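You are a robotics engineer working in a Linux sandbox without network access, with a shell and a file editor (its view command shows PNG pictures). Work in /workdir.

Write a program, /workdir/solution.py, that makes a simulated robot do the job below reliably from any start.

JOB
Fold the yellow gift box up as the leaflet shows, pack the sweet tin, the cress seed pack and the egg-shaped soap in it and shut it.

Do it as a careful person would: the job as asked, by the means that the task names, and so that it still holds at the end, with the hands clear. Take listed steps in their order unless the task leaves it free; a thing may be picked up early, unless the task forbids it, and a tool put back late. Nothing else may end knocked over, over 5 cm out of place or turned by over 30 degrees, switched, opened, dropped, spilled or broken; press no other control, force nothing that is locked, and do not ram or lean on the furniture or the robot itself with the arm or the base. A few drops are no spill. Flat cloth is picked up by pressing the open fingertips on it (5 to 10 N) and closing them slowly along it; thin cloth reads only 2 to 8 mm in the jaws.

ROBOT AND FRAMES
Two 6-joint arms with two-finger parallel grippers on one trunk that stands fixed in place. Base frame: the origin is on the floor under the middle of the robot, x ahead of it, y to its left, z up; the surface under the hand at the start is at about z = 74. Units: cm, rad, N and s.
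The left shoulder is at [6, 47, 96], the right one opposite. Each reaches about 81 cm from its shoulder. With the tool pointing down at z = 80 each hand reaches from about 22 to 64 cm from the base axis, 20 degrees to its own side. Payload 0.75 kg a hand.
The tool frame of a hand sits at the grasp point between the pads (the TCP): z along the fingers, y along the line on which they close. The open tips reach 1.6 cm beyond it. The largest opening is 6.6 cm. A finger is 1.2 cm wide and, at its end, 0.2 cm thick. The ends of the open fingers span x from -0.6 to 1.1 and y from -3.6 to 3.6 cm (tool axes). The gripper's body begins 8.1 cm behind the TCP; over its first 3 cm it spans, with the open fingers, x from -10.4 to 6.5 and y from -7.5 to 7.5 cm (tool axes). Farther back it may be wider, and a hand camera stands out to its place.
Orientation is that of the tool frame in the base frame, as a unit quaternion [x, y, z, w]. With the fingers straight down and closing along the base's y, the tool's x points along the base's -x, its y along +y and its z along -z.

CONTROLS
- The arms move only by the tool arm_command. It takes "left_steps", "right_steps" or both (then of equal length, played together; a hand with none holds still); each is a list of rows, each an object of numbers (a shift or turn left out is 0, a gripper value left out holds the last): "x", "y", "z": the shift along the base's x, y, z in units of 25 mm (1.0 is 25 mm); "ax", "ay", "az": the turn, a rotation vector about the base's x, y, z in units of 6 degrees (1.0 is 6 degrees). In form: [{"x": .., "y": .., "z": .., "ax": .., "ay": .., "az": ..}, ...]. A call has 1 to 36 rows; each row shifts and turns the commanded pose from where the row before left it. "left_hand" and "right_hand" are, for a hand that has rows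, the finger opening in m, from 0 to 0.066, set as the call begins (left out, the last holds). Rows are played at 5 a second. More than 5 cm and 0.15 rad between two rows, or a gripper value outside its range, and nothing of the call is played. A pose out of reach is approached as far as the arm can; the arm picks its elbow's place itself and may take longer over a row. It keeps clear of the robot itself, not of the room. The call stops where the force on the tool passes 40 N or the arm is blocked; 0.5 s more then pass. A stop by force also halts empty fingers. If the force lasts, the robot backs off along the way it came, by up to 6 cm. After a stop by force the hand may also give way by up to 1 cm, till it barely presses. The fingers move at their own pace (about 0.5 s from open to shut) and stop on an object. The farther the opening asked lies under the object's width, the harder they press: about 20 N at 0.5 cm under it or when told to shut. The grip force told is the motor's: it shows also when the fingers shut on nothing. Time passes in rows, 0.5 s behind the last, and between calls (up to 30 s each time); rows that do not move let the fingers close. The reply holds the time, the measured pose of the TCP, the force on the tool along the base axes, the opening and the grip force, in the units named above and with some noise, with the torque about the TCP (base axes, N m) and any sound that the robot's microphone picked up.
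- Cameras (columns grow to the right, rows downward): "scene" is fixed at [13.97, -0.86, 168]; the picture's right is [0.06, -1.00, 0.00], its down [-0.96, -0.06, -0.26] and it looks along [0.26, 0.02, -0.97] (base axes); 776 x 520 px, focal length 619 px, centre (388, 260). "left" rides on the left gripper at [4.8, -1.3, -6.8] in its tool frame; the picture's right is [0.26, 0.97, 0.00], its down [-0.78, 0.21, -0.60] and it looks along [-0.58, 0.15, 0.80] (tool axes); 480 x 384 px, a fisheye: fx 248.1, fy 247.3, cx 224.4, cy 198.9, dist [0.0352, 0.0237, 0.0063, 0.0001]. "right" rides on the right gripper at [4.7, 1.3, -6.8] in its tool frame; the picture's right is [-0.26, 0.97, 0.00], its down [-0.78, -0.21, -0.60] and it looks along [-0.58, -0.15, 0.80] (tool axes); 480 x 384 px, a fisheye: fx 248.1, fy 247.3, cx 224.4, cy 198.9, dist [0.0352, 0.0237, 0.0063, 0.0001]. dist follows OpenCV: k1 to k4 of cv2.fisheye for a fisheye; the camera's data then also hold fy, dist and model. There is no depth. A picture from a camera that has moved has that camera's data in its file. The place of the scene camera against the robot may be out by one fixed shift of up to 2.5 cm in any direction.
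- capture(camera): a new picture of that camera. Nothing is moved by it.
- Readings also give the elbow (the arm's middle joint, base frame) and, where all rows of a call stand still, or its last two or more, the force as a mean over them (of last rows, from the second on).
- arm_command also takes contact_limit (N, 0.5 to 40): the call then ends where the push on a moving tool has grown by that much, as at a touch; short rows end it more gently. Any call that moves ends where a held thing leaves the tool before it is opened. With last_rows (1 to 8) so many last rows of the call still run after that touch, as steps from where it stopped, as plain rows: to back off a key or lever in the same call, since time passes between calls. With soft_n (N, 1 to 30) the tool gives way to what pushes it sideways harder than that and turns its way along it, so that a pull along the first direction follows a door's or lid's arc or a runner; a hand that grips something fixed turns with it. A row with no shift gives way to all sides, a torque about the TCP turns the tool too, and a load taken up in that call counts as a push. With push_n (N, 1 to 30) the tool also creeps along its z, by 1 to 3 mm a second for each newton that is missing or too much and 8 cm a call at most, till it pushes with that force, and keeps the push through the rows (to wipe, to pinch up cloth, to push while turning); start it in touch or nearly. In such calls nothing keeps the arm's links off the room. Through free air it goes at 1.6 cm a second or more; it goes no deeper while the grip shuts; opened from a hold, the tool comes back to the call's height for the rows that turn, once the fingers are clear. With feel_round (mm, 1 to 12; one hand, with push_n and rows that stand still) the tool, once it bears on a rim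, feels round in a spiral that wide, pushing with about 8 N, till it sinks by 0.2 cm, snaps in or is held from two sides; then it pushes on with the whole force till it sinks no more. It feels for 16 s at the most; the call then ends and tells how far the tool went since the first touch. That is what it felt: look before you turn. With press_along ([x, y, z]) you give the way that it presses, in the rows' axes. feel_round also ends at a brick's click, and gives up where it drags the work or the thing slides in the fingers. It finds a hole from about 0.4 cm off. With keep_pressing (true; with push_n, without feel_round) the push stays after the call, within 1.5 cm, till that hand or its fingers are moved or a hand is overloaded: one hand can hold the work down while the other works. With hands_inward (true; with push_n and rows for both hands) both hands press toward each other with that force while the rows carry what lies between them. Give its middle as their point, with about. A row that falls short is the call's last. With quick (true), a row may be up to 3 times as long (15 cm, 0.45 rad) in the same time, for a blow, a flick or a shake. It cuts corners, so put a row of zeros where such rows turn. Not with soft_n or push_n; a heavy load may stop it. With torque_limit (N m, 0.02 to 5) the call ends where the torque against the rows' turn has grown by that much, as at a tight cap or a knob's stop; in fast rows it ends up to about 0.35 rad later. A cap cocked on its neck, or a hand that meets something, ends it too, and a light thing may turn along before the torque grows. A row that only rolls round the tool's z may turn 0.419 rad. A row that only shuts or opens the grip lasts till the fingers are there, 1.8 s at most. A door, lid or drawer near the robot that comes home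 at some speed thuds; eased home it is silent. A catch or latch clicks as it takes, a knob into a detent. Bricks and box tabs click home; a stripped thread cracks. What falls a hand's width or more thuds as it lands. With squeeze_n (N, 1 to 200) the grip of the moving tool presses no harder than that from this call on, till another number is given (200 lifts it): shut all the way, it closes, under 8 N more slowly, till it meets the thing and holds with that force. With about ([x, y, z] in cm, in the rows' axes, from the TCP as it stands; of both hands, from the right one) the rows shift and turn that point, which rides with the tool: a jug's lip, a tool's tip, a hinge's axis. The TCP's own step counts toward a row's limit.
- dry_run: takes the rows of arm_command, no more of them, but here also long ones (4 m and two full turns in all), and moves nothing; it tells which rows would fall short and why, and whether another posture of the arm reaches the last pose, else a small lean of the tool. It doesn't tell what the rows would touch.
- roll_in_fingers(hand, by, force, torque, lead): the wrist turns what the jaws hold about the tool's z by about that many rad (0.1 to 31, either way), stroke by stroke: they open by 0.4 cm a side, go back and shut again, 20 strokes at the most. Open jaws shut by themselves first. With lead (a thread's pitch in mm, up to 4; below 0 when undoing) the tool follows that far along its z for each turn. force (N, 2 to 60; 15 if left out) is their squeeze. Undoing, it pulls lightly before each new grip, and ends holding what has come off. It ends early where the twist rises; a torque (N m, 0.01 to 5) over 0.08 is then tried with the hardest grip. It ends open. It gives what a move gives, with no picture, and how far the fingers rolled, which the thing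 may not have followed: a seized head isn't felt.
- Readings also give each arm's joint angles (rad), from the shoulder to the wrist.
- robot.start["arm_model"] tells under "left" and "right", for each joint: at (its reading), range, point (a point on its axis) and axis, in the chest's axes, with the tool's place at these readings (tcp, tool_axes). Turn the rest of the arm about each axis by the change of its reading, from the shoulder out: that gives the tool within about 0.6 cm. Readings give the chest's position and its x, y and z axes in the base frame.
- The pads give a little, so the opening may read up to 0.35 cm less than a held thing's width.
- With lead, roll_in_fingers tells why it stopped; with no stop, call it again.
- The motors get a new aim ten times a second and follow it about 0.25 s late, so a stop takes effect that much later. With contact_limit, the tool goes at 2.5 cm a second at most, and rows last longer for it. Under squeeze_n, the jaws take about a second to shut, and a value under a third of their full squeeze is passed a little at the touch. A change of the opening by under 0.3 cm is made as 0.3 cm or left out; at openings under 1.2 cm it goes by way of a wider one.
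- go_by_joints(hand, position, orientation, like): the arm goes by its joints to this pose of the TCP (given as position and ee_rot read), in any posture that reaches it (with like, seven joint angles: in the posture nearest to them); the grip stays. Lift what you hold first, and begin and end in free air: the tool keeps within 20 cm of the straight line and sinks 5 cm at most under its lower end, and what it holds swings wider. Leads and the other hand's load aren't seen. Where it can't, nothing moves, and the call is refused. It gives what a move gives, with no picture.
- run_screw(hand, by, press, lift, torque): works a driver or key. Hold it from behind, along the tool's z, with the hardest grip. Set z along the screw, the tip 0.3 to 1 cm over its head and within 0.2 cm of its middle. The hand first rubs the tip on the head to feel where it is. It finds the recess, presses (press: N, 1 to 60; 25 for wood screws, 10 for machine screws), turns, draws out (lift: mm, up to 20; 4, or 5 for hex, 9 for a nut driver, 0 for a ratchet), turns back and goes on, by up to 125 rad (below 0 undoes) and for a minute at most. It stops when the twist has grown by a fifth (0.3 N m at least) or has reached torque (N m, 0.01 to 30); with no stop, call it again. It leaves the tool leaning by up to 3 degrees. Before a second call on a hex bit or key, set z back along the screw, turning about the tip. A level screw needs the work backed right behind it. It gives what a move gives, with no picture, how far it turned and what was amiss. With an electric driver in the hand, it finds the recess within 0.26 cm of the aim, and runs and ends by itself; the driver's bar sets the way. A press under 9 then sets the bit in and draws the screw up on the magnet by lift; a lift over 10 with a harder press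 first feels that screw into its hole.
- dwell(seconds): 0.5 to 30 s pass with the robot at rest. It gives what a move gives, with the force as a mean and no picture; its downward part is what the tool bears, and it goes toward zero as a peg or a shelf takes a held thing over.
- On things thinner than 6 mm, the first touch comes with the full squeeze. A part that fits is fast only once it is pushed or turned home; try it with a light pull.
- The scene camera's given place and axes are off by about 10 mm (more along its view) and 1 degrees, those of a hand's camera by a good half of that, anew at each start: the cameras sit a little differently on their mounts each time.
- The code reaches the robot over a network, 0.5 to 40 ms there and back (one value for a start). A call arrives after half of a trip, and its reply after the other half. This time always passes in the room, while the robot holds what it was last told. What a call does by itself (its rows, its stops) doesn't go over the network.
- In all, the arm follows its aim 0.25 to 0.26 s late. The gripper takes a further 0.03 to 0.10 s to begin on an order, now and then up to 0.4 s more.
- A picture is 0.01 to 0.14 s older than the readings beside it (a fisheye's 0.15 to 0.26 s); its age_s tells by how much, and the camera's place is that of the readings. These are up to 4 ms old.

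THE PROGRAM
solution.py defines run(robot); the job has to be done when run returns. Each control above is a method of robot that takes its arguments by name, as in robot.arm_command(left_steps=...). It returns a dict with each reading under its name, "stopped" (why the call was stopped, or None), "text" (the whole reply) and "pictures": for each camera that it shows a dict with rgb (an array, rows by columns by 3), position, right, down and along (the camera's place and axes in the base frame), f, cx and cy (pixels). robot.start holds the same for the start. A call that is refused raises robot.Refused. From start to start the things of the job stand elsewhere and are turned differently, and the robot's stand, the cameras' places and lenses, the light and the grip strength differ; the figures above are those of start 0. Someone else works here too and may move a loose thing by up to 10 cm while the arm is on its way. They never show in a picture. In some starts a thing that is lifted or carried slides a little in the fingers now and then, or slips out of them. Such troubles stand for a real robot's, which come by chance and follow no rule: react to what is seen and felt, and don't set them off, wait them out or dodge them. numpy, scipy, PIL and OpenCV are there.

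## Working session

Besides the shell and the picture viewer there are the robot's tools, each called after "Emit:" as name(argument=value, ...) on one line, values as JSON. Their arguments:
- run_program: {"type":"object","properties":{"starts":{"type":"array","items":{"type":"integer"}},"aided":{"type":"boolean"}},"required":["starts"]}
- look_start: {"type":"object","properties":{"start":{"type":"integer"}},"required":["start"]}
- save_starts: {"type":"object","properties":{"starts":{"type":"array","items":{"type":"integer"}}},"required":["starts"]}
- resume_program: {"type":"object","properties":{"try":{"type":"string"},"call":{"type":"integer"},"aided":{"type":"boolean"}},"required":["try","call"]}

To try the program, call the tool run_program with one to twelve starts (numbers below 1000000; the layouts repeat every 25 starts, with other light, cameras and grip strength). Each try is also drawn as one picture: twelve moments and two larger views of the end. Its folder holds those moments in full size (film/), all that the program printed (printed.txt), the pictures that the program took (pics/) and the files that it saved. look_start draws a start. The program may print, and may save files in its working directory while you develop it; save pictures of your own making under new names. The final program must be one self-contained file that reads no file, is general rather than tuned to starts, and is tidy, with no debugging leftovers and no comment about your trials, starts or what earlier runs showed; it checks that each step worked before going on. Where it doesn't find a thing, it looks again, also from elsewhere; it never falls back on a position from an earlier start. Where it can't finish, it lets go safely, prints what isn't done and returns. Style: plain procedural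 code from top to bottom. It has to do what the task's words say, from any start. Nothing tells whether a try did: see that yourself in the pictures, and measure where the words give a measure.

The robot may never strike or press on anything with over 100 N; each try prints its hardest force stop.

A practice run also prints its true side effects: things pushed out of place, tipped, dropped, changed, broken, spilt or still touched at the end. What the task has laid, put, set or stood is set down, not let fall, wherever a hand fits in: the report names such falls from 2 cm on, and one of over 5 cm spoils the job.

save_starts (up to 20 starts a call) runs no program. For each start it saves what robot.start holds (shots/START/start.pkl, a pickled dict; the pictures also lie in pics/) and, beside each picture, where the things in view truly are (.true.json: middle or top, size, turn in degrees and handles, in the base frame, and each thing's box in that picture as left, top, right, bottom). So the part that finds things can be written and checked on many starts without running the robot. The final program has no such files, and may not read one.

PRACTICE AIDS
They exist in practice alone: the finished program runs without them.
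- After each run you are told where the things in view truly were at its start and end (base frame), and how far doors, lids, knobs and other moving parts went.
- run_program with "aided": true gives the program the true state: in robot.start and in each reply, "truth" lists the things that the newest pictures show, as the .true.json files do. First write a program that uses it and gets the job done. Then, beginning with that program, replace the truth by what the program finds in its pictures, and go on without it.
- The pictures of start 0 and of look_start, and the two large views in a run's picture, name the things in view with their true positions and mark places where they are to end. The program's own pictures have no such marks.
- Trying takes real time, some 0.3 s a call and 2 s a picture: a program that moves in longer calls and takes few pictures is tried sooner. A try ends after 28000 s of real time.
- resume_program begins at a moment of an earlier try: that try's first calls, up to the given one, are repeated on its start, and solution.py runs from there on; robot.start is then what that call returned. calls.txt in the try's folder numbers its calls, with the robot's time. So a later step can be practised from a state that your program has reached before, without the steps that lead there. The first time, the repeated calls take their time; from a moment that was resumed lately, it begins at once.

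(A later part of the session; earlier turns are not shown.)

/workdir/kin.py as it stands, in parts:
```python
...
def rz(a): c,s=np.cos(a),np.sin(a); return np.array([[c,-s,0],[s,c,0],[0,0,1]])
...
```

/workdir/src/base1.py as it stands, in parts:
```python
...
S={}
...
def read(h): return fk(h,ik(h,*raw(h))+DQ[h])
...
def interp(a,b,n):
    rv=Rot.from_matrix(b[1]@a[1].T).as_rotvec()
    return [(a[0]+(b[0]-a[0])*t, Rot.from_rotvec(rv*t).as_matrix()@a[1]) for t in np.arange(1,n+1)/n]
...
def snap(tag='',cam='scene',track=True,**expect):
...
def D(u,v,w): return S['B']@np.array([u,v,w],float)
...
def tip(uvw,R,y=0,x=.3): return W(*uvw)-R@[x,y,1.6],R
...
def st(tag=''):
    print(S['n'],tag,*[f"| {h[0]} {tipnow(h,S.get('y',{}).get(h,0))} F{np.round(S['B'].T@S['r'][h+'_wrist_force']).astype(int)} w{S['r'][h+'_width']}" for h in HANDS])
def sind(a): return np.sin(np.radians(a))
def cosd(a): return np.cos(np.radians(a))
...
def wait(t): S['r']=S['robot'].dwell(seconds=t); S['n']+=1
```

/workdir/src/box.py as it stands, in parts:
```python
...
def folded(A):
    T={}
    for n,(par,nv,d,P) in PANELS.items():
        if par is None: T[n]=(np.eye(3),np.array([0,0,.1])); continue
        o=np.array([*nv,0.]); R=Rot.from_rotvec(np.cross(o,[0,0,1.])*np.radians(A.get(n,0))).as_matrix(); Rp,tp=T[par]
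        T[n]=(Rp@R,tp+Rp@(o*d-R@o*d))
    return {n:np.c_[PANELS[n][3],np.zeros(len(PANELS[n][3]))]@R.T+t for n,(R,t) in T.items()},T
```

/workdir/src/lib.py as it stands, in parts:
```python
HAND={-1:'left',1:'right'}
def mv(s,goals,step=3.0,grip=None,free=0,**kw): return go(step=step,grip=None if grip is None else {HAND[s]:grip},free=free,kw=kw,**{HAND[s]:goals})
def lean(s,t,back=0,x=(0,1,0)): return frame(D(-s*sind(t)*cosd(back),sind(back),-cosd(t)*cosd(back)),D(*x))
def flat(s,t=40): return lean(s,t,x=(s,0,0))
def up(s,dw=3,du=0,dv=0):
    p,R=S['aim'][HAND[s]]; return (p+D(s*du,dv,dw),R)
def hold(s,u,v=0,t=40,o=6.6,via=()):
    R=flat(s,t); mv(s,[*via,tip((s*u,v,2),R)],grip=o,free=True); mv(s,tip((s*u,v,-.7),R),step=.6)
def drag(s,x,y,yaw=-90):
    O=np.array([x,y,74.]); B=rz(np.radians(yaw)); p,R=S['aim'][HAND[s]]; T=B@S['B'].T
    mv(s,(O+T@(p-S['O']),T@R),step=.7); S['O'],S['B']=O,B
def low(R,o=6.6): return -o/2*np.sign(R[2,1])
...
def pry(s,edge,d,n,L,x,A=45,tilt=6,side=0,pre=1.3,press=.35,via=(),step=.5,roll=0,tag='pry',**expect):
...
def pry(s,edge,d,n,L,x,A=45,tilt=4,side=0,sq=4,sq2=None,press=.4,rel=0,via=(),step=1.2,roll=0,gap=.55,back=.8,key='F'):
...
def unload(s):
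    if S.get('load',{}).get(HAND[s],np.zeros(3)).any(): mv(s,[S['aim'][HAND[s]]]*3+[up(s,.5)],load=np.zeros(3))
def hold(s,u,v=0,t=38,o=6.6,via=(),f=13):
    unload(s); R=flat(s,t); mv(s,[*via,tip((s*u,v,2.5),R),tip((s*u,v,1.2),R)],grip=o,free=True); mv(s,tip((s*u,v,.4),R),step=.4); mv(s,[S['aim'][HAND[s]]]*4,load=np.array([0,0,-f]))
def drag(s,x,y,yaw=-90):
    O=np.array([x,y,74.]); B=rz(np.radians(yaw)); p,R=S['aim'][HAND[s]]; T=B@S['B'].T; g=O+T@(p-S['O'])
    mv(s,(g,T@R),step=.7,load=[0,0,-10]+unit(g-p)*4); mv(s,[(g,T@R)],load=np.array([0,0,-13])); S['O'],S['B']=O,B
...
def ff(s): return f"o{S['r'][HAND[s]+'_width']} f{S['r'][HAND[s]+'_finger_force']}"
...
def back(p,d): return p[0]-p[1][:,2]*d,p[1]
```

```bash
cd /workdir && cat src/chk.py src/lib.py mk.py mock.py
```

```text
from scipy.spatial import ConvexHull, cKDTree
def cuboid(x,y,z): return np.array([(a,b,c) for a in x for b in y for c in z],float)
def hand_parts(h,o):
    P={}
    for s in (-1,1):
        P[f'finger{s}']=np.r_[cuboid((-.3,.9),(s*o/2,s*(o/2+.2)),(1.6,)),cuboid((-2,2.4),(s*o/2,s*(o/2+3)),(-5.3,-7.5))]
    P['rail']=cuboid((-3,3),(-7.5,7.5),(-7.5,-10)); P['d405']=cuboid((-10.4,-3),(-2.5,2.5),(-9.5,-14.5))
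    c=1.3*SG[h]; P['cube']=cuboid((3,6.5),(c-1.8,c+1.8),(-6.6,-10)); P['body']=cuboid((-3,3),(-3,3),(-10,-22))
    return P
def edge_pts(V):
    H=ConvexHull(V); E={tuple(sorted((t[i],t[(i+1)%3]))) for t in H.simplices for i in range(3)}
    return np.concatenate([np.linspace(V[a],V[b],int(np.linalg.norm(V[a]-V[b])/.7)+2) for a,b in E]),H.equations
_HC={}
def hand_cloud(h,o):
    k=(h,round(o,1))
    if k not in _HC: _HC[k]={n:edge_pts(V) for n,V in hand_parts(h,o).items()}
    return _HC[k]
WORST={}
def check(poses,opens):
    C={}
    def note(k,v,lim):
        if v<lim and v<WORST.get(k,1e9): WORST[k]=round(float(v),2)
    for h,(p,R) in poses.items():
        q=ik(h,p,R); note(h[0]+' q6',3.0-abs(q[5]),.12); note(h[0]+' q4',3.0-abs(q[3]),.12); note(h[0]+' q2',1.22-q[1],.08); note(h[0]+' q5lo',q[4],.25); note(h[0]+' q5hi',2.2-q[4],.1)
        note(h[0]+' reach',60.5-np.linalg.norm(p-R[:,2]*19.974-[6,-47.*SG[h],96]),3.5)
        C[h]={n:X@R.T+p for n,(X,_) in hand_cloud(h,opens[h]).items()}
        for n,X in C[h].items():
            if n[0]!='f': note(f'{h[0]} {n}-table',X[:,2].min()-74,1.5)
            note(f'{h[0]} {n}-trunk',np.hypot(np.maximum(X[:,0]-18,0),np.maximum(X[:,2]-83,0)).min(),2)
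    if np.linalg.norm(poses['left'][0]-poses['right'][0])<30:
        for a,b in (HANDS,HANDS[::-1]):
            for n,X in C[a].items():
                Y=(X-poses[b][0])@poses[b][1]
                for m,(_,eq) in hand_cloud(b,opens[b]).items():
                    d=(Y@eq[:,:3].T+eq[:,3]).max(1).min()
                    if d<2 and d<WORST.get('hands',(9,))[0]: WORST['hands']=(round(float(d),1),a[0]+n,b[0]+m)
def boxcheck(A,lim=.6):
    out=[]
    for n,P in folded(A)[0].items():
        P=P@S['B'].T+S['O']; c=P.mean(0); X=np.concatenate([np.linspace(a,b,12) for a,b in zip(P,np.roll(P,-1,0))]); X=np.concatenate([c+(X-c)*f for f in (1,.8,.6,.4,.2)])
        for h in HANDS:
            Y=(X-S['aim'][h][0])@S['aim'][h][1]
            for m,(_,eq) in hand_cloud(h,S['open'][h]).items():
                d=(Y@eq[:,:3].T+eq[:,3]).max(1).min()
                if d<lim and m[0]!='f': out.append(f'{h[0]}{m}-{n}:{d:.1f}')
    return out
HAND={-1:'left',1:'right'}
def mv(s,goals,step=3.0,grip=None,free=0,**kw): return go(step=step,grip=None if grip is None else {HAND[s]:grip},free=free,kw=kw,**{HAND[s]:goals})
def lean(s,t,back=0,x=(0,1,0)): return frame(D(-s*sind(t)*cosd(back),sind(back),-cosd(t)*cosd(back)),D(*x))
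def flat(s,t=40): return lean(s,t,x=(s,0,0))
def up(s,dw=3,du=0,dv=0):
    p,R=S['aim'][HAND[s]]; return (p+D(s*du,dv,dw),R)
def hold(s,u,v=0,t=40,o=6.6,via=()):
    R=flat(s,t); mv(s,[*via,tip((s*u,v,2),R)],grip=o,free=True); mv(s,tip((s*u,v,-.7),R),step=.6)
def drag(s,x,y,yaw=-90):
    O=np.array([x,y,74.]); B=rz(np.radians(yaw)); p,R=S['aim'][HAND[s]]; T=B@S['B'].T
    mv(s,(O+T@(p-S['O']),T@R),step=.7); S['O'],S['B']=O,B
def low(R,o=6.6): return -o/2*np.sign(R[2,1])
def scoop(s,R,edge,d,depth=2.6,via=()):
    e=np.array([*edge,0.]); d=np.array([*d,0.]); y=low(R); S['y']={HAND[s]:y}; Z=np.array([0,0,1.])
    mv(s,[*via,tip(e-d*1.3+Z*4,R,y),tip(e-d*1.3+Z*1.2,R,y)],grip=6.6,free=True)
    mv(s,[tip(e-d*.8-Z*.1,R,y),tip(e+d*depth-Z*.15,R,y)],step=.4)
    return y
def point(uvw,R,z): return W(*uvw)-R@[.25,0,z],R
def turned(axis,deg,R): return Rot.from_rotvec(D(*axis)*np.radians(deg)).as_matrix()@R
def pry(s,edge,d,n,L,x,A=45,tilt=6,side=0,pre=1.3,press=.35,via=(),step=.5,roll=0,tag='pry',**expect):
    e=np.array([*edge,0.]); d=unit([*d,0.]); n=np.array([*n,0.]); Z=np.array([0,0,1.])
    R=turned(d,side,frame(D(*(d*sind(tilt)-Z*cosd(tilt))),D(*(np.array(x)-d*(d@x))))); y=low(R); S['y']={HAND[s]:y}
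    cx=.3-(.6*np.sign(R[2,0]) if side else 0)
    mv(s,[*via,tip(e-d*.9+Z*4,R,y,cx),tip(e-d*.9+Z*1,R,y,cx)],grip=6.6,free=True)
    mv(s,[tip(e-d*.8-Z*press,R,y,cx),tip(e+d*pre-Z*press,R,y,cx)],step=.4); print('   at edge',tipnow(HAND[s],y,cx)-e)
    mv(s,[tip(e-n*L+Rot.from_rotvec(np.cross(n,Z)*np.radians(a)).apply(n*L+d*pre),turned(np.cross(n,Z),a*roll,R),y,cx) for a in np.linspace(0,A,7)[1:]],step=step)
    print('   lifted',tipnow(HAND[s],y,cx)-e); snap(tag,cam=HAND[s],track=0,**expect)
    p,R=S['aim'][HAND[s]]; mv(s,[(p+D(*(-d*3+Z*1.5)),R),(p+D(*(-d*3+Z*5)),R)]); snap(tag+' rest',cam=HAND[s])
def pry(s,edge,d,n,L,x,A=45,tilt=4,side=0,sq=4,sq2=None,press=.4,rel=0,via=(),step=1.2,roll=0,gap=.55,back=.8,key='F'):
    h=HAND[s]; e=np.array([*edge,0.]); d=unit([*d,0.]); n=np.array([*n,0.]); Z=np.array([0,0,1.])
    R=turned(d,side,frame(D(*(d*sind(tilt)-Z*cosd(tilt))),D(*(np.array(x)-d*(d@x))))); y=low(R)
    cx=.3-(.6*np.sign(R[2,0]) if side else 0); T=[]
    def say():
        t=tipnow(h,np.sign(y)*S['r'][h+'_width']/2,cx)-e; T.append(f"d{t@d:.2f} w{t[2]:.2f} o{S['r'][h+'_width']} f{S['r'][h+'_finger_force']} Fz{S['r'][h+'_wrist_force'][2]:.0f} |")
    mv(s,[*via,tip(e-d*gap+Z*3,R,y,cx),tip(e-d*gap+Z*1,R,y,cx)],grip=6.6,free=True)
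    mv(s,[tip(e-d*gap-Z*press,R,y,cx)],step=.4); say()
    mv(s,[tip(e-d*gap+Z*(rel-press),R,y,cx)]*8,grip=0,squeeze_n=sq); say()
    mv(s,[tip(e-n*L+Rot.from_rotvec(np.cross(n,Z)*np.radians(a)).apply(n*L-d*gap),turned(np.cross(n,Z),a*roll,R),y,cx) for a in np.linspace(0,A,int(np.radians(A)*L/step)+2)[1:]],step=5,squeeze_n=sq2 or sq); say()
    p,R=S['aim'][h]; mv(s,[(p,R),(p+D(*(-d*3+Z*1.5)),R),(p+D(*(-d*3+Z*4)),R)],grip=6.6); print('   ',*T); snap(f'pry t{tilt} sq{sq} st{step}',cam=h,**{key:0})
    return sum(S['A'].get(k,0) for k in {'F':['F'],'B':['B','lid'],'row':['row','rwt','riw'],'low':['low','lwt','liw']}.get(key,[key]))>2
def pry(s,edge,d,n,L,x,A=45,tilt=4,side=0,sq=3,pre=.6,via=(),step=1.2,roll=0,gap=.45,key='F'):
    h=HAND[s]; e=np.array([*edge,0.]); d=unit([*d,0.]); n=np.array([*n,0.]); Z=np.array([0,0,1.])
    R=turned(d,side,frame(D(*(d*sind(tilt)-Z*cosd(tilt))),D(*(np.array(x)-d*(d@x))))); y=low(R)
    cx=.3-(.6*np.sign(R[2,0]) if side else 0); T=[]
    def say():
        t=tipnow(h,np.sign(y)*S['r'][h+'_width']/2,cx)-e; T.append(f"d{t@d:.2f} w{t[2]:.2f} o{S['r'][h+'_width']} f{S['r'][h+'_finger_force']} |")
    mv(s,[*via,tip(e-d*gap+Z*3,R,y,cx),tip(e-d*gap+Z*1,R,y,cx)],grip=6.6,free=True)
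    mv(s,[tip(e-d*gap-Z*.5,R,y,cx)],step=.4); say()
    mv(s,[tip(e-d*gap-Z*.5,R,y,cx)]*4+[tip(e-d*gap+Z*.1,R,y,cx)],step=.06,grip=0,squeeze_n=sq); say()
    mv(s,[tip(e-n*L+Rot.from_rotvec(np.cross(n,Z)*np.radians(a)).apply(n*L+d*(pre-gap))+Z*.1,turned(np.cross(n,Z),a*roll,R),y,cx) for a in np.linspace(0,A,int(np.radians(A)*L/step)+2)],step=5); say()
    p,R=S['aim'][h]; mv(s,[(p,R),(p+D(*(-d*3+Z*1.5)),R),(p+D(*(-d*3+Z*4)),R)],grip=6.6); print('   ',*T); snap(f'pry t{tilt} sq{sq} pre{pre} st{step}',cam=h,**{key:0})
    return sum(S['A'].get(k,0) for k in {'F':['F'],'B':['B','lid'],'row':['row','rwt','riw'],'low':['low','lwt','liw']}.get(key,[key]))>2
def unload(s):
    if S.get('load',{}).get(HAND[s],np.zeros(3)).any(): mv(s,[S['aim'][HAND[s]]]*3+[up(s,.5)],load=np.zeros(3))
def hold(s,u,v=0,t=38,o=6.6,via=(),f=13):
    unload(s); R=flat(s,t); mv(s,[*via,tip((s*u,v,2.5),R),tip((s*u,v,1.2),R)],grip=o,free=True); mv(s,tip((s*u,v,.4),R),step=.4); mv(s,[S['aim'][HAND[s]]]*4,load=np.array([0,0,-f]))
def drag(s,x,y,yaw=-90):
    O=np.array([x,y,74.]); B=rz(np.radians(yaw)); p,R=S['aim'][HAND[s]]; T=B@S['B'].T; g=O+T@(p-S['O'])
    mv(s,(g,T@R),step=.7,load=[0,0,-10]+unit(g-p)*4); mv(s,[(g,T@R)],load=np.array([0,0,-13])); S['O'],S['B']=O,B
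def about(pose,o,axis,deg):
    T=Rot.from_rotvec(D(*axis)*np.radians(deg)).as_matrix(); c=W(*o); return c+T@(pose[0]-c),T@pose[1]
def ff(s): return f"o{S['r'][HAND[s]+'_width']} f{S['r'][HAND[s]+'_finger_force']}"
def raise_wall(s,t,A=55):
    k='FB'[t>0]; h=HAND[s]
    R=turned((-s*cosd(42),0,sind(42)),s*t*17,lean(s,42,x=(0,-1,0))); y=low(R,3); v=t*7.2
    mv(s,[up(s,2,2),tip((s*14,v,5),R,y),tip((s*13.8,v,1.2),R,y)],grip=3,free=True,squeeze_n=200)
    mv(s,[tip((s*13.6,v,.5),R,y),tip((s*10.7,v,.55),R,y)],step=.5); S['y']={h:y}; st()
    p=S['aim'][h]; mv(s,[p]*2,grip=0); snap('pinched '+ff(s),cam=h,track=0)
    for a0,a in ((0,25),(25,A)):
        mv(s,[about(p,(0,t*5.11,.1),(t,0,0),b) for b in np.linspace(a0,a,6)],step=1); snap(f'a{a} '+ff(s),cam=h,track=0,**{k:a})
    mv(s,[about(p,(0,t*5.11,.1),(t,0,0),b) for b in np.linspace(A,23,6)])
    p,R=S['aim'][h]; mv(s,[(p,R)]*2+[(p-R[:,2]*5,R)],grip=3.5); snap('out',**{k:27})
def on(panel,A,uv,phi,flip=1,w=0):
    R,t=folded(A)[1][panel]; z=np.array([-cosd(phi),-sind(phi),0]); y=np.array([0,0,flip*1.])
    return tip(R@[*uv,w]+t,S['B']@R@np.stack([np.cross(y,z),y,z],1))
def back(p,d): return p[0]-p[1][:,2]*d,p[1]
import sys,pickle,glob
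# mk.py exp.py [run call]
src=open('kin.py').read()+open('src/base1.py').read()+open('src/box.py').read()+open('src/chk.py').read()
if len(sys.argv)>2:
    d=glob.glob(f'runs/{int(sys.argv[2]):03d}_*')[0]
    L=pickle.load(open(d+'/log.pkl','rb')); e=[e for e in L if e['n']==int(sys.argv[3])][0]
    src+=f"RESUME={e['state']!r}\n"; print(d)
for f in sys.argv[1].split(','): src+=open(f'src/{f}.py').read()
open('solution.py','w').write(src); compile(src,'s','exec')
import numpy as np, solution as M, builtins
from scipy.spatial.transform import Rotation as Rot
class R:
    Refused=RuntimeError
    def __init__(s): s.start=s.reply({'left':(np.array([32.,13,102]),M.DOWN),'right':(np.array([33.,-10,99]),M.DOWN)})
    def reply(s,P=None):
        r=dict(text='',stopped=None,time=0)
        for h in M.HANDS:
            p,Q=P[h] if P else M.fk(h,M.ik(h,*M.S['aim'][h])-M.DQ[h])
            r.update({h+'_position':p,h+'_ee_rot':Rot.from_matrix(Q).as_quat(),h+'_wrist_force':np.zeros(3),h+'_finger_force':0,h+'_width':6.6 if P else M.S['open'][h]})
        return r
    def arm_command(s,**k): return s.reply()
    def dwell(s,**k): return s.reply()
    def capture(s,camera):
        if 'O' not in M.S: M.S['O']=np.array([35.,-1,74]); M.S['B']=M.rz(np.radians(-86))
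        return dict(pictures={camera:None})
M.print=lambda *a:builtins.print(*a) if 'CHK' in str(a[0]) or 'BOX' in str(a[0]) else None
M.run(R())
```

View /workdir/start0/pics/000_scene.png

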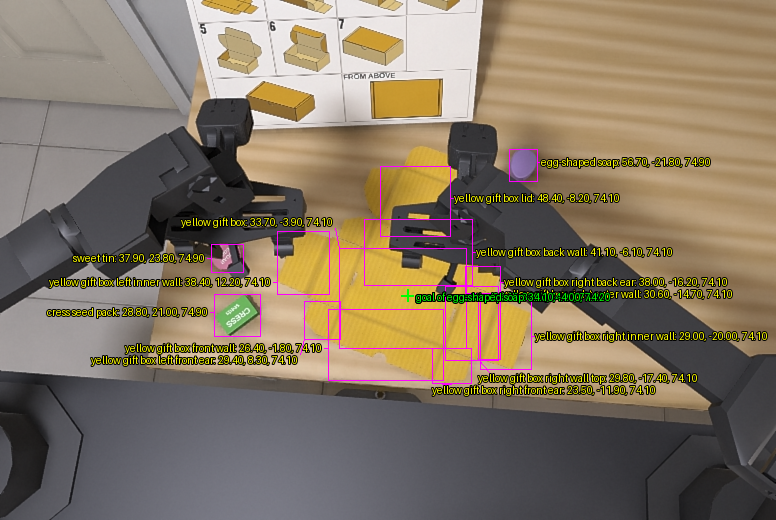

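```bash
cd /workdir && cat geo.py t4.py src/f3.py src/f4.py src/f5.py view.py pic.py tips.py t11.py; ls runs; ls runs/021_start17 runs/021_start17/film; ls shots/17 shots/17/pics
```

```text
import numpy as np, cv2
from scipy.spatial.transform import Rotation as Rot
def camR(p): return np.stack([p['right'],p['down'],p['along']],1)
def proj_c(p,X):
    if 'dist' in p:
        r=np.hypot(X[...,0],X[...,1])+1e-12; th=np.arctan2(r,X[...,2]); k=p['dist']; t2=th*th
        d=th*(1+t2*(k[0]+t2*(k[1]+t2*(k[2]+t2*k[3]))))/r
        return np.stack([p['cx']+p['f']*d*X[...,0],p['cy']+p['fy']*d*X[...,1]],-1)
    return np.stack([p['cx']+p['f']*X[...,0]/X[...,2],p['cy']+p['f']*X[...,1]/X[...,2]],-1)
def proj(p,X,pose=None):
    c,R=pose if pose is not None else (p['position'],camR(p))
    return proj_c(p,(X-c)@R)
def rect(p,O,B,ur,vr,s,pose=None,z=0.2):
    u,v=np.meshgrid(np.arange(ur[0],ur[1],1/s),np.arange(vr[1],vr[0],-1/s))
    X=O+np.stack([u,v,u*0+z],-1)@B.T
    q=proj(p,X,pose).astype(np.float32)
    return cv2.remap(p['rgb'],q[...,0],q[...,1],cv2.INTER_CUBIC)
from scipy.optimize import least_squares
from scipy.ndimage import map_coordinates
HALF=[(0,-9.15),(.55,-9.3),(.93,-9.7),(1.06,-10.21),(8.34,-10.21),(8.4,-10.05),(10.7,-9.97),(12.95,-8.65),(12.97,-5.7),(12.6,-5.3),(12.7,-5.13),(13.77,-5.13),(13.8,-4.85),(19.27,-4.57),(19.27,4.57),(13.8,4.85),(13.77,5.13),(12.7,5.13),(12.6,5.3),(12.97,5.7),(12.95,8.65),(10.7,9.97),(8.4,10.05),(7.8,10.4),(9.2,11.05),(10.7,12.5),(12.0,14.5),(12.1,15.3),(12.1,18.35),(7.8,19.9),(7.8,20.26),(7.33,20.26),(7.33,22.8),(7.1,23.75),(6.65,24.35),(6.0,24.8),(5.1,24.97),(0,24.97)]
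def outline(half=HALF,ds=0.4):
    P=np.array(list(half)+[(-u,v) for u,v in half[-2:0:-1]]); pts=[];tan=[];seg=[]
    for i,(a,b) in enumerate(zip(P,np.roll(P,-1,0))):
        l=np.linalg.norm(b-a)
        if l<0.62: continue
        n=max(1,int(l/ds))
        for t in (np.arange(n)+.5)/n: pts.append(a+(b-a)*t); tan.append((b-a)/l); seg.append(i)
    pts=np.array(pts);tan=np.array(tan)
    return np.c_[pts,np.full(len(pts),.18)],np.c_[tan[:,1],-tan[:,0],np.zeros(len(pts))],np.array(seg)
def yellow(rgb):
    a=rgb.astype(np.float32); m=(a[...,0]+a[...,1])/2
    return (m-a[...,2])/(cv2.dilate(m,np.ones((3,3)))+20), m
def find_edges(p,Y,M,X,N,pose,rad):
    q=proj(p,X,pose); T=np.cross([0,0,1.],N); t=proj(p,X+T*.05,pose)-q; t/=np.linalg.norm(t,axis=1)[:,None]+1e-9
    n=np.c_[t[:,1],-t[:,0]]; n*=np.sign(np.sum(n*(proj(p,X+N*.05,pose)-q),1))[:,None]
    s=np.arange(-rad-3,rad+3.01,.5); Q=q[:,None]+n[:,None]*s[None,:,None]
    y=map_coordinates(Y,[Q[...,1],Q[...,0]],order=1,cval=np.nan); m=map_coordinates(M,[Q[...,1],Q[...,0]],order=1,cval=0)
    g=y[:,4:-8]-y[:,8:-4]
    ok=(y[:,:-12]>.5)&(y[:,12:]<.48)&(m[:,12:]>75)&(m[:,:-12]>60)
    g=np.where(ok,g,0); g=np.nan_to_num(g)
    k=np.argmax(g,1); i=np.arange(len(k)); good=(g[i,k]>.05)&(k>0)&(k<g.shape[1]-1)
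    k=np.clip(k,1,g.shape[1]-2); a,b,c=g[i,k-1],g[i,k],g[i,k+1]
    off=s[6:-6][k]+.25*(a-c)/(a-2*b+c-1e-9)
    good&=((X-pose[0])@pose[1])[:,2]>0.5
    return q+n*off[:,None],n,good
def fitcam(p,O,B,pose=None,rads=(30,20,12,6,4,3),half=HALF):
    P,N,seg=outline(half); X=O+P@B.T; N=N@B.T; Y,M=yellow(p['rgb'])
    c0,R0=p['position'],camR(p); x=np.zeros(6)
    if pose is not None: c0,R0=pose
    mk=lambda x:(c0+x[:3],Rot.from_rotvec(x[3:]).as_matrix()@R0)
    for rad in rads:
        e,n,good=find_edges(p,Y,M,X,N,mk(x),rad)
        f=lambda x:np.r_[np.sum((proj(p,X[good],mk(x))-e[good])*n[good],1)/(rad/5),x[:3]/1.5,x[3:]/.08]
        r=least_squares(f,x,loss='cauchy'); x=r.x
    res=r.fun[:-6]*rad/5
    return mk(x),x,good,res,np.linalg.inv(r.jac.T@r.jac)
import pickle,sys
from geo import *; from kin import *
np.set_printoptions(precision=2,suppress=True,linewidth=200)
out,am=pickle.load(open('fit.pkl','rb'))
for h in SG:
    D=[]
    for e,pose,O,B,good,res,C in out:
        if e['cam']!=h or good.sum()<90: continue
        t=np.array(e['r'][h+'_position']);R=Rot.from_quat(e['r'][h+'_ee_rot']).as_matrix(); q=ik(h,t,R); p=e['pic']
        if len(D)<2: print('ik diff',(q-np.array(e['r'][h+'_joint angles'])[[0,1,3,4,5,6]])*1000, R.T@(p['position']-t), (R.T@camR(p)).T.ravel())
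        D.append((q,R.T@(p['position']-t),R.T@camR(p),pose,np.linalg.cholesky(np.linalg.inv(C+np.diag([.04**2]*3+[.003**2]*3))).T,grav(h,q)))
    for wg in (1e-4,.02):
        def pred(x,d):
            q,c,Rc,pose,Wt,g=d; t,R=fk(h,q+x[:6]+x[12:]*g); return np.r_[t+R@(c+x[6:9])-pose[0],Rot.from_matrix(R@Rot.from_rotvec(x[9:12]).as_matrix()@Rc@pose[1].T).as_rotvec()]
        r=least_squares(lambda x:np.r_[np.concatenate([d[4]@pred(x,d) for d in D]),x[:6]/.05,x[6:9]/.8,x[9:12]/.012,x[12:]/wg],np.zeros(18),loss='soft_l1')
        x=r.x; print(h,'cost',r.cost,'dq',np.degrees(x[:6]),'mount',x[6:9],np.degrees(x[9:12]),'sag',np.degrees(x[12:]))
        E=np.array([pred(x,d)*[1,1,1,57,57,57] for d in D]); print(np.sqrt((E**2).mean(0)))
        if wg>.01:
            for d,e_ in zip(D,E):
                t,R=fk(h,d[0]+x[:6]+x[12:]*d[5]); t0,R0=fk(h,d[0]); print(e_,'tip',t+1.6*R[:,2]-t0-1.6*R0[:,2],d[5])
def main(robot):
    P=[dict(sq=2,pre=.6),dict(sq=2,pre=1),dict(sq=3,pre=.6),dict(sq=1.2,pre=.8)]
    for s,t in ((1,1),(1,-1),(-1,-1),(-1,1)):
        if s<0 and t<0: unload(-1); mv(-1,[up(-1,4),up(-1,8,16)])
        hold(-s,4,6*t,via=[up(-s)]); snap('a'); st()
        for p in P:
            if pry(s,(12.97*s,7.2*t),(-s,0),(s,0),4.63,(0,-1,0),A=40,key='lr'[s>0]+'fb'[t>0]+'e',step=.6,**p): break
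    drag(1,33,-1); snap('dragged'); st()
    drag(1,38,-3); snap('dragged'); st()
def main(robot):
    hold(-1,5,-1,via=[up(-1)]); snap('held')
    raise_wall(1,-1); raise_wall(1,1)
    hold(-1,15.3,via=[up(-1)],f=20); snap('held')
    R=lean(1,50,x=(0,-1,0))
    def at(a,r=11.7,u=12.1): return point((u,5.11+r*cosd(a),r*sind(a)),R,-1.3)
    mv(1,[up(1,4,6),at(30,u=18),at(17,u=17),at(17)],grip=0,free=True); snap('stick')
    for a0,a in ((18,83),(83,120),(120,145),(145,160)):
        mv(1,[at(b) for b in np.linspace(a0,a,8)],step=1.5); snap(f'b{a}',B=a+7,track=0)
    mv(1,[at(b) for b in np.linspace(160,70,10)]+[at(70,u=18)]); snap('rest',B=86)
    def at(a,r=4.2,u=-2.5): return tip((u,-5.11-r*cosd(a),.1+r*sind(a)),lean(1,22,back=a/9,x=(1,0,0)))
    mv(1,[tip((18,-7,10),flat(1,25)),at(50,8),at(7,6),at(9)],grip=.6,free=True); snap('stick')
    for a0,a in ((9,50),(50,83),(83,120),(120,145),(145,165)):
        mv(1,[at(b) for b in np.linspace(a0,a,6)],step=1.5); snap(f'b{a} '+ff(1),cam='right',F=a+7,track=0)
    mv(1,[at(b) for b in np.linspace(165,70,8)]+[at(70,9)]); snap('rest',F=86)
def main(robot):
    def at(a,r=4.0,u=-2.5): return tip((u,-5.11-r*cosd(a),.1+r*sind(a)),lean(1,15,back=0,x=(1,0,0)))
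    mv(1,[at(60,7),at(60)]+[at(b) for b in np.linspace(60,147,8)],step=1.5,grip=0); snap('b147',cam='right',track=0)
    for f in (10,20,30):
        mv(1,[at(150)]*4,load=np.array([0,0,-f])); snap(f'f{f}',cam='right',F=0,track=0); st()
    unload(1)
    mv(1,[at(b) for b in np.linspace(140,60,8)]+[at(70,9)]); snap('rest',F=86)
    def at(a,e=None): return on('rlw',dict(B=a,rlw=np.interp(a,[16,70,110,150],[35,0,0,-15])),(9.5,16.6),22,-1)
    mv(1,tip((18,-6,14),flat(1,15))); drag(-1,34,-4,-92); snap('dragged'); hold(-1,15.5,via=[up(-1)]); snap('held')
    mv(1,[tip((19,12,12),at(16)[1]),back(at(16),4.5)],grip=5,free=True)
    mv(1,[at(16)],step=1); mv(1,[at(16)]*2,grip=0);  snap('pinch '+ff(1),B=16)
    for a0,a in ((16,60),(60,100),(100,135),(135,148)):
        mv(1,[at(b) for b in np.linspace(a0,a,8)],step=1.5); snap(f'b{a}',B=a,track=0)
    mv(1,[at(b) for b in np.linspace(148,80,10)]); mv(1,[at(80)]*2+[back(at(80),5)],grip=4); snap('rest',B=80)
# view.py run|mock n1 n2 ... : draws logged states (front, side, oblique)
import sys,pickle,glob,cv2
src=open('kin.py').read()+"HANDS=('left','right')\n"+open('src/box.py').read()+open('src/chk.py').read(); exec(src)
def draw(S,poses,az,el,size=380,sc=8):
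    f=np.array([np.sin(az)*np.cos(el),np.cos(az)*np.cos(el),-np.sin(el)]); r=np.array([np.cos(az),-np.sin(az),0]); d=np.cross(f,r); M=np.stack([r,d,f],1)
    im=np.full((size,size,3),235,np.uint8); Z=np.full((size,size),1e9); yy,xx=np.mgrid[:size,:size]
    def poly(P,col,edge):
        Q=(P-[0,0,8])@M; n=np.cross(Q[1]-Q[0],Q[2]-Q[0]); n/=np.linalg.norm(n)+1e-12; q=Q[:,:2]*sc+size/2; qi=np.round(q*16).astype(np.int32)
        m=np.zeros((size,size),np.uint8); cv2.fillPoly(m,[qi],1,shift=4)
        if edge: cv2.polylines(m,[qi],True,2,shift=4)
        z=Q[0,2]-(n[0]*(xx-q[0,0])+n[1]*(yy-q[0,1]))/sc/n[2] if abs(n[2])>.03 else np.full(Z.shape,Q[:,2].min())
        z=np.clip(z,Q[:,2].min(),Q[:,2].max()); k=(m>0)&(z<Z+(m==2)*.1); Z[k]=z[k]; im[k]=np.array(col)*(.5+.5*abs(n@[.3,.5,.81])); im[k&(m==2)]=(0,40,90)
    for n,P in folded(S.get('A',{}))[0].items(): poly(P,(40,200,250),1)
    for h,(p,R,o) in poses.items():
        for V in hand_parts(h,o).values():
            X=(V@R.T+p-S['O'])@S['B']
            for t in ConvexHull(V).simplices: poly(X[t],(200,130,110) if h=='left' else (120,170,110),0)
    return im
d=sys.argv[1]; L=pickle.load(open('log.pkl' if d=='mock' else glob.glob(f'runs/{int(d):03d}_*')[0]+'/log.pkl','rb')); cols=[]
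for n in sys.argv[2:]:
    e=[e for e in L if str(e['n'])==n or e.get('tag')==n][0]; S=pickle.loads(e['state'])
    c=np.vstack([draw(S,e['poses'],*np.radians(v)) for v in ((0,0),(-90,0),(-25,50))]); cv2.putText(c,f"{e['n']} {e.get('tag','')}",(5,15),0,.5,(0,0,200)); cols.append(c)
cv2.imwrite('pics/v.png',np.hstack(cols))
# pic.py run cols scale n|tag ... -> pics/a.png (scene pictures are cropped round the box)
import sys,pickle,glob,cv2,os,numpy as np
from geo import proj
if os.path.exists('pics/a.png'): os.remove('pics/a.png')
L=pickle.load(open(glob.glob(f'runs/{int(sys.argv[1]):03d}_*')[0]+'/log.pkl','rb')); cols=int(sys.argv[2]); sc=float(sys.argv[3]); ims=[]
for n in sys.argv[4:]:
    e=[e for e in L if 'pic' in e and (str(e['n'])==n or e.get('tag')==n)][0]; im=e['pic']['rgb']
    if e['cam']=='scene':
        c=proj(e['pic'],pickle.loads(e['state'])['O']+[3,0,0]); im=cv2.getRectSubPix(im,(300,240),tuple(map(float,c)))
    im=cv2.resize(im,(int(480*sc),int(384*sc)),interpolation=cv2.INTER_CUBIC); cv2.putText(im,f"{e['n']} {e['tag']}",(3,14),0,.5,(255,0,0)); ims.append(im)
ims+=[ims[0]*0]*(-len(ims)%cols)
cv2.imwrite('pics/a.png',np.vstack([np.hstack(ims[i:i+cols]) for i in range(0,len(ims),cols)])[...,::-1])
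# tips.py run n1 n2.. : true tips of both fingers in box frame and force
import sys,pickle,glob,numpy as np
np.set_printoptions(precision=2,suppress=True,linewidth=200)
L=pickle.load(open(glob.glob(f'runs/{int(sys.argv[1]):03d}_*')[0]+'/log.pkl','rb'))
for n in sys.argv[3:]:
    e=[e for e in L if (str(e['n'])==n or e.get('tag')==n)][0]; S=pickle.loads(e['state']); h={'l':'left','r':'right'}[sys.argv[2]]; p,R,o=e['poses'][h]
    print(e['n'],e.get('tag',''),*[(p+R@[.3,y,1.6]-S['O'])@S['B'] for y in(-o/2,o/2)],'err',(p-S['aim'][h][0])@S['B'],'z',R[:,2]@S['B'],'x',R[:,0]@S['B'],'F',np.round(S['r'][h+'_wrist_force']@S['B']))
from solution import *
for x in (31,38):
  S['O']=np.array([x,-2,74]);S['B']=rz(np.radians(-90))
  for phi in (20,30,40):
    print(x,phi)
    for a in (0,30,60,90,110,130):
        A=dict(B=a,rbe=np.interp(a,[0,40,95,130],[52,45,0,-12]));p=on('rbe',A,(10.2,7.2),phi,1)
        WORST.clear(); P={'right':p,'left':(np.array([30,35,100.]),DOWN)};S['aim']=P;S['open']={'left':0,'right':0};check(P,S['open'])
        print('   ',a,ik('right',*p)[3:],WORST,boxcheck(A))
002_start1
004_start17
005_start17
006_start17
007_start17
008_start17
009_start17
010_start17
011_start17
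012_start17
013_start17
014_start17
015_start17
016_start17
017_start17
018_start17
019_start17
020_start17
021_start17
runs/021_start17:
calls.txt
film
film.png
log.pkl
pics
printed.txt
solution.py

runs/021_start17/film:
00_67s.png
01_79s.png
02_91s.png
03_102s.png
04_116s.png
05_132s.png
06_147s.png
07_157s.png
08_171s.png
09_177s.png
10_181s.png
11_187s.png
shots/17:
pics
start.pkl

shots/17/pics:
000_left.json
000_left.png
000_left.true.json
000_right.json
000_right.png
000_right.true.json
000_scene.json
000_scene.png
000_scene.true.json
```

```bash
cd /workdir && cat > src/g1.py <<'E'
def main(robot):
    def at(a,r=4.0,u=-2.5): return tip((u,-5.11-r*cosd(a),.1+r*sind(a)),lean(1,15,back=0,x=(1,0,0)))
    arc=lambda a,b:[at(x) for x in np.linspace(a,b,6)]
    mv(1,[at(60,7),at(60)]+arc(60,130),step=1.5,grip=0); snap('b130',cam='right',track=0,F=0)
    wait(30); mv(1,arc(130,55)); snap('after dwell',cam='right',track=0,F=0)
    wait(20); snap('later',cam='right',track=0,F=0)
    mv(1,(arc(55,130)+arc(130,55))*3); snap('after cycles',cam='right',track=0,F=0)
    mv(1,arc(55,147)); mv(1,[at(150)]*4,load=np.array([0,0,-14])); snap('pressed',cam='right',F=0,track=0); unload(1)
    mv(1,arc(140,60)+[at(70,9)]); snap('rest',F=84)
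    R=lean(1,0,x=(-1,0,0)); y=3*np.sign(R[:,1]@D(0,1,0)); o=6
    def e(a,r=3.2,h=2.4): return tip((8.34+r*cosd(a),-5.4+r*sind(a),h),R,y)
    mv(1,[e(-55,h=8)],grip=o); mv(1,[e(-55)]+[e(a) for a in np.linspace(-55,0,4)],step=1); snap('e0',cam='right',track=0)
    for a0,a in ((0,50),(50,110)):
        mv(1,[e(b) for b in np.linspace(a0,a,6)],step=1); snap(f'e{a}',cam='right',track=0)
    p=tip((5.6,-5.0,2.4),R); mv(1,[p],step=.5); snap('pre',cam='right',track=0)
    mv(1,[p]*3,grip=0); snap('squeezed '+ff(1),cam='right',track=0)
    mv(1,[p]*3+[(p[0]+[0,0,5],R)],grip=5); snap('rest',cam='right',track=0); snap('end')
E
python3 mk.py lib,g1 20 91 && python3 mock.py
```

```text
runs/020_start17
```

Emit:
resume_program(try="020_start17", call=91, aided=true)

```text
start 17: the program ran to its end; ended at 224 s after 29 calls; force stops 0; side effects: gift box left inner is still touched; picture: runs/022_start17/film.png
truly, at the start (base frame, cm): yellow gift box middle [36.4, -0.5, 74.1], turned -85.0 degrees; sweet tin middle [39.4, 26.7, 74.9], turned -29.0 degrees; yellow gift box inside top [36.8, -0.5, 74.2], turned -85.0 degrees; cress seed pack middle [31.3, 20.9, 74.9], turned 175.0 degrees; egg-shaped soap middle [64.7, -22.3, 74.9], turned 48.0 degrees; yellow gift box left inner wall middle [34.9, 16.2, 74.1], turned to -0.0 degrees (shut 90.0, open 0.0); yellow gift box left wall top middle [35.1, 13.5, 74.1], turned to -0.0 degrees (shut 90.0, open 0.0); yellow gift box left outer wall middle [35.4, 10.7, 74.1], turned to -0.0 degrees (shut 90.0, open 0.0); yellow gift box left front ear middle [27.9, 9.3, 74.1], turned to -0.0 degrees (shut 90.0, open 0.0); yellow gift box left back ear middle [42.9, 10.7, 74.1], turned to 0.0 degrees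 (shut 90.0, open 0.0); yellow gift box right front ear middle [29.8, -11.7, 74.1], turned to -0.0 degrees (shut 90.0, open 0.0); yellow gift box front wall middle [28.7, -1.2, 74.1], turned to 0.0 degrees (shut 90.0, open 0.0); yellow gift box right outer wall middle [37.4, -11.6, 74.1], turned to -0.0 degrees (shut 90.0, open 0.0); yellow gift box right wall top middle [37.6, -14.5, 74.1], turned to -0.0 degrees (shut 90.0, open 0.0); yellow gift box right inner wall middle [37.9, -17.2, 74.1], turned to -0.0 degrees (shut 90.0, open 0.0); yellow gift box left lid wing middle [50.9, 10.5, 74.1], turned to 0.0 degrees (shut 90.0, open 0.0)
truly, at the end (base frame, cm): yellow gift box middle [41.5, -2.3, 74.1], turned -75.0 degrees; sweet tin middle [39.4, 26.7, 74.9], turned -29.0 degrees; yellow gift box inside top [41.9, -2.2, 74.2], turned -75.0 degrees; cress seed pack middle [31.3, 20.9, 74.9], turned 175.0 degrees; egg-shaped soap middle [64.7, -22.3, 74.9], turned 48.0 degrees; yellow gift box left inner wall middle [37.2, 14.0, 74.1], turned to 1.3 degrees (shut 90.0, open 0.0); yellow gift box left wall top middle [37.9, 11.3, 74.1], turned to -1.1 degrees (shut 90.0, open 0.0); yellow gift box left outer wall middle [38.6, 8.6, 74.1], turned to -0.0 degrees (shut 90.0, open 0.0); yellow gift box left front ear middle [33.5, 6.5, 76.5], turned to -5.8 degrees (shut 90.0, open 0.0); yellow gift box front wall middle [36.4, -3.6, 76.7], turned to 86.0 degrees (shut 90.0, open 0.0); yellow gift box right front ear middle [39.2, -13.8, 76.5], turned to 0.3 degrees (shut 90.0, open 0.0); yellow gift box left back ear middle [46.0, 9.8, 74.8], turned to 1.1 degrees (shut 90.0, open 0.0); yellow gift box right outer wall middle [44.4, -13.1, 74.1], turned to -0.0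 degrees (shut 90.0, open 0.0); yellow gift box right wall top middle [45.2, -15.8, 74.1], turned to 0.9 degrees (shut 90.0, open 0.0); yellow gift box right inner wall middle [45.9, -18.5, 74.2], turned to 0.9 degrees (shut 90.0, open 0.0); yellow gift box left lid wing middle [53.6, 11.0, 76.9], turned to 0.4 degrees (shut 90.0, open 0.0)
truly, parts that move: yellow gift box left inner wall turns from 90 (shut) to 0 (open) degrees: -0 at the start, -0 to 1.3 on the way, 1.3 at the end; yellow gift box left wall top turns from 90 (shut) to 0 (open) degrees: -0 at the start, -1.1 to -0 on the way, -1.1 at the end; yellow gift box left outer wall turns from 90 (shut) to 0 (open) degrees: -0 at the start, -0.1 to 2 on the way, -0 at the end; yellow gift box left front ear turns from 90 (shut) to 0 (open) degrees: -0 at the start, -19.3 to -0 on the way, -5.8 at the end; yellow gift box left back ear turns from 90 (shut) to 0 (open) degrees: 0 at the start, 0 to 1.3 on the way, 1.1 at the end; yellow gift box right front ear turns from 90 (shut) to 0 (open) degrees: -0 at the start, -21.2 to 13.1 on the way, 0.3 at the end; yellow gift box front wall turns from 90 (shut) to 0 (open) degrees: 0 at the start, 0 to 149.8 on the way, 86 at the end; yellow gift box right outer wall turns from 90 (shut) to 0 (open) degrees: -0 at the start, -8.4 to 0.1 on the way, -0 at the end
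93 b130 (40.3, -2.8, 74.1, -80.0, 0) F=132
96 after dwell (40.3, -2.8, 74.1, -80.0, 0) F=82 rwt=1
98 later (40.3, -2.8, 74.1, -80.0, 0) F=80
100 after cycles (40.3, -2.8, 74.1, -80.0, 0) F=83
103 pressed (40.3, -2.8, 74.1, -80.0, 0) F=150 lfe=-14 rfe=-15
106 rest (40.4, -2.8, 74.1, -79.0, 0) F=85 lfe=-6 rfe=-3
109 e0 (40.4, -2.8, 74.1, -79.0, 0) F=101 rfe=10 riw=1
111 e50 (40.9, -2.5, 74.4, -77.0, 2) F=129 low=2 rfe=13 riw=2 row=-8 rwt=4
113 e110 (41.4, -2.3, 74.1, -75.0, 0) F=128 low=-0 rfe=1 row=0 rwt=1
115 pre (41.4, -2.3, 74.1, -75.0, 0) F=134
117 squeezed o0.0 f24.8 (41.4, -2.3, 74.1, -75.0, 0) F=95
119 rest (41.5, -2.3, 74.1, -75.0, 0) F=86
120 end (41.5, -2.3, 74.1, -75.0, 0) 
..
```

```bash
cd /workdir
cat > src/g2.py <<'E'
def on(panel,A,uv,phi,flip=1,w=0):
    s=np.sign(uv[0]); R,t=folded(A)[1][panel]; z=np.array([-s*cosd(phi),-sind(phi),0]); y=np.array([0,0,flip*s*1.])
    return tip(R@[*uv,w]+t,S['B']@R@np.stack([np.cross(y,z),y,z],1))
def pinch_ear(t,phi=35,w=.5):
    k='FB'[t>0]; e='r'+k.lower()+'e'
    at=lambda a,b:on(e,{k:a,e:b},(10.0,t*7.2),t*phi)
    R=at(0,52)[1]; y=low(R,3); v=t*7.2
    mv(1,[up(1,2,2),tip((14,v,5),R,y),tip((14,v,w+.7),R,y)],grip=3,free=True,squeeze_n=200)
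    mv(1,[tip((13.8,v,w),R,y),tip((10.7,v,w),R,y)],step=.5)
    return at
def carry(s,O,yaw,extra=lambda p:p):
    B=rz(np.radians(yaw)); p,R=S['aim'][HAND[s]]; T=B@S['B'].T; g=O+T@(p-S['O']); S['O'],S['B']=np.array(O,float),B
    return g,T@R
def sweep(s,t,h0,r=3.6,tilt=55,a0=-25,hs=None,o=6,u0=8.34,tag='',**ex):
    R=flat(s,tilt); y=o/2*np.sign(R[:,1]@D(0,-t,0))
    e=lambda a,r=r,h=h0:tip((s*(u0+r*cosd(a)+.3*sind(a)),t*(5.11-r*sind(a)+.3*cosd(a)),h),R,y)
    mv(s,[back(e(a0),6),e(a0)],grip=o); snap(tag+' start',track=0)
    for a,b in ((a0,45),(45,125)):
        mv(s,[e(x) for x in np.linspace(a,b,7)],step=1); snap(f'{tag} e{b}',cam=HAND[s],track=0)
    p=tip((s*(u0-2.2),t*5.0,hs or h0),R); mv(s,[p],step=.6); mv(s,[p]*3,grip=0); snap(tag+' squeezed '+ff(s),cam=HAND[s],track=0)
    mv(s,[p]*2+[back(p,7)],grip=6.6); snap(tag+' rest',cam=HAND[s],**ex)
def stage1():
    hold(-1,4,3,via=[up(-1)]); snap('a')
    for p in [dict(sq=2,pre=.6),dict(sq=2,pre=1),dict(sq=3,pre=.6),dict(sq=1.2,pre=.8)]*2:
        if pry(1,(12.97,7.2),(-1,0),(1,0),4.63,(0,-1,0),A=40,key='rbe',step=.6,**p) or type(S['robot']).__name__=='R': break
    hold(-1,5,-3.5,via=[up(-1)]); snap('held')
    at=pinch_ear(1); mv(1,[at(0,52)]*3,grip=0); snap('pinched '+ff(1),cam='right',track=0,rbe=52)
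    mv(1,[at(a,np.interp(a,[0,45,93],[52,52,30])) for a in np.linspace(0,93,14)],step=1); snap('raised '+ff(1),B=90,rbe=30); st()
    unload(-1); g=tip((-6.6,5.11,3.3),flat(-1,62))
    mv(-1,[up(-1,2),up(-1,6,7),back(g,8)],grip=4,free=True); snap('free')
    g=tip((-6.6,5.11,3.3),flat(-1,62)); mv(-1,[back(g,7),g],step=1.5); snap('around'); mv(-1,[g]*3,grip=0); snap('handover '+ff(-1))
    p=S['aim']['right']; mv(1,[p,p,back(p,6)],grip=3); snap('released'); st()
    mv(-1,carry(-1,[38,-1,74],-90),step=1); mv(-1,[S['aim']['left']]*2,load=np.array([0,0,-6])); snap('carried'); st()
def stage2():
    sweep(1,1,2.3,tilt=58,a0=0,tag='rbe',rbe=90)
def main(robot):
    stage1(); stage2()
E
python3 mk.py lib,g2 13 6 && python3 mock.py
```

```text
runs/013_start17
   CHK 22 {'r reach': 2.8, 'r q2': 0.05}
   CHK 23 {'r q2': -0.04, 'r reach': 1.59, 'r rail-table': 1.19}
   CHK 24 {'r q2': -0.04, 'r reach': 1.53, 'r rail-table': 1.17}
   CHK 26 {'r q2': -0.04, 'r reach': 1.53, 'r rail-table': 1.17, 'r q6': 0.08, 'r cube-table': 1.36}
   CHK 28 {'r q6': 0.08, 'r cube-table': 1.36}
   CHK 29 {'r q6': 0.08, 'r cube-table': 1.36}
   CHK 31 {'r q6': 0.08, 'r cube-table': 1.36}
   CHK 33 {'r q6': 0.08, 'r cube-table': 1.36}
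   CHK 35 {'r q6': 0.08, 'r cube-table': 1.36}
   CHK 37 {'r q6': 0.09}
   CHK 38 {'r q6': 0.09}
   CHK 40 {'r cube-table': 1.39}
   CHK 42 {'r cube-table': 1.39}
   CHK 44 {'r cube-table': 1.39}
   BOX rbe e125 ['rrail-rlw:0.3', 'rd405-rlw:0.5']
   CHK 46 {'r cube-table': 1.39}
   CHK 47 {'r cube-table': 1.39}
   BOX rbe squeezed o0 f0 ['rrail-rlw:0.0', 'rd405-rlw:0.2']
   CHK 49 {'r cube-table': 1.39}
```

```bash
cd /workdir && python3 - <<'E'
s=open('src/g2.py').read()
s=s.replace("hold(-1,4,3,via=[up(-1)]); snap('a')","hold(-1,4,3,via=[up(-1)]); snap('a'); drag(-1,29,-3); snap('dragged')")
s=s.replace("hold(-1,5,-3.5,","hold(-1,5,-1,").replace("sweep(1,1,2.3,tilt=58","sweep(1,1,2.9,tilt=65").replace("u0-2.2","u0-1.9")
open('src/g2.py','w').write(s)
E
python3 mk.py lib,g2 13 6 && python3 mock.py
```

```text
runs/013_start17
   CHK 26 {'r rail-table': 1.19}
   CHK 27 {'r rail-table': 1.17}
   CHK 29 {'r rail-table': 1.17, 'r q6': -0.13, 'r q4': 0.08, 'r cube-table': 1.36}
   BOX raised o0 f0 ['lrail-lid:0.3', 'lrail-llw:-1.2']
   CHK 31 {'r q6': -0.13, 'r q4': 0.08, 'r cube-table': 1.36}
   CHK 32 {'r q6': -0.13, 'r q4': 0.08, 'r cube-table': 1.36}
   CHK 34 {'r q6': -0.13, 'r q4': 0.08, 'r cube-table': 1.36}
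   CHK 36 {'r q6': -0.13, 'r q4': 0.08, 'r cube-table': 1.36}
   CHK 38 {'r q6': -0.13, 'r q4': 0.08, 'r cube-table': 1.36, 'r rail-trunk': 0.4}
   CHK 40 {'r q6': -0.13, 'r rail-trunk': 0.4}
   CHK 41 {'r q6': -0.13, 'r rail-trunk': 0.4}
   CHK 43 {'r q6': -0.06, 'r cube-table': 0.75}
   CHK 45 {'r cube-table': 0.75}
   CHK 47 {'r cube-table': 0.75}
   BOX rbe e125 ['rcube-riw:0.5']
   CHK 49 {'r cube-table': 0.75}
   CHK 50 {'r cube-table': 0.75}
   BOX rbe squeezed o0 f0 ['rcube-riw:0.5']
   CHK 52 {'r cube-table': 0.75}
```

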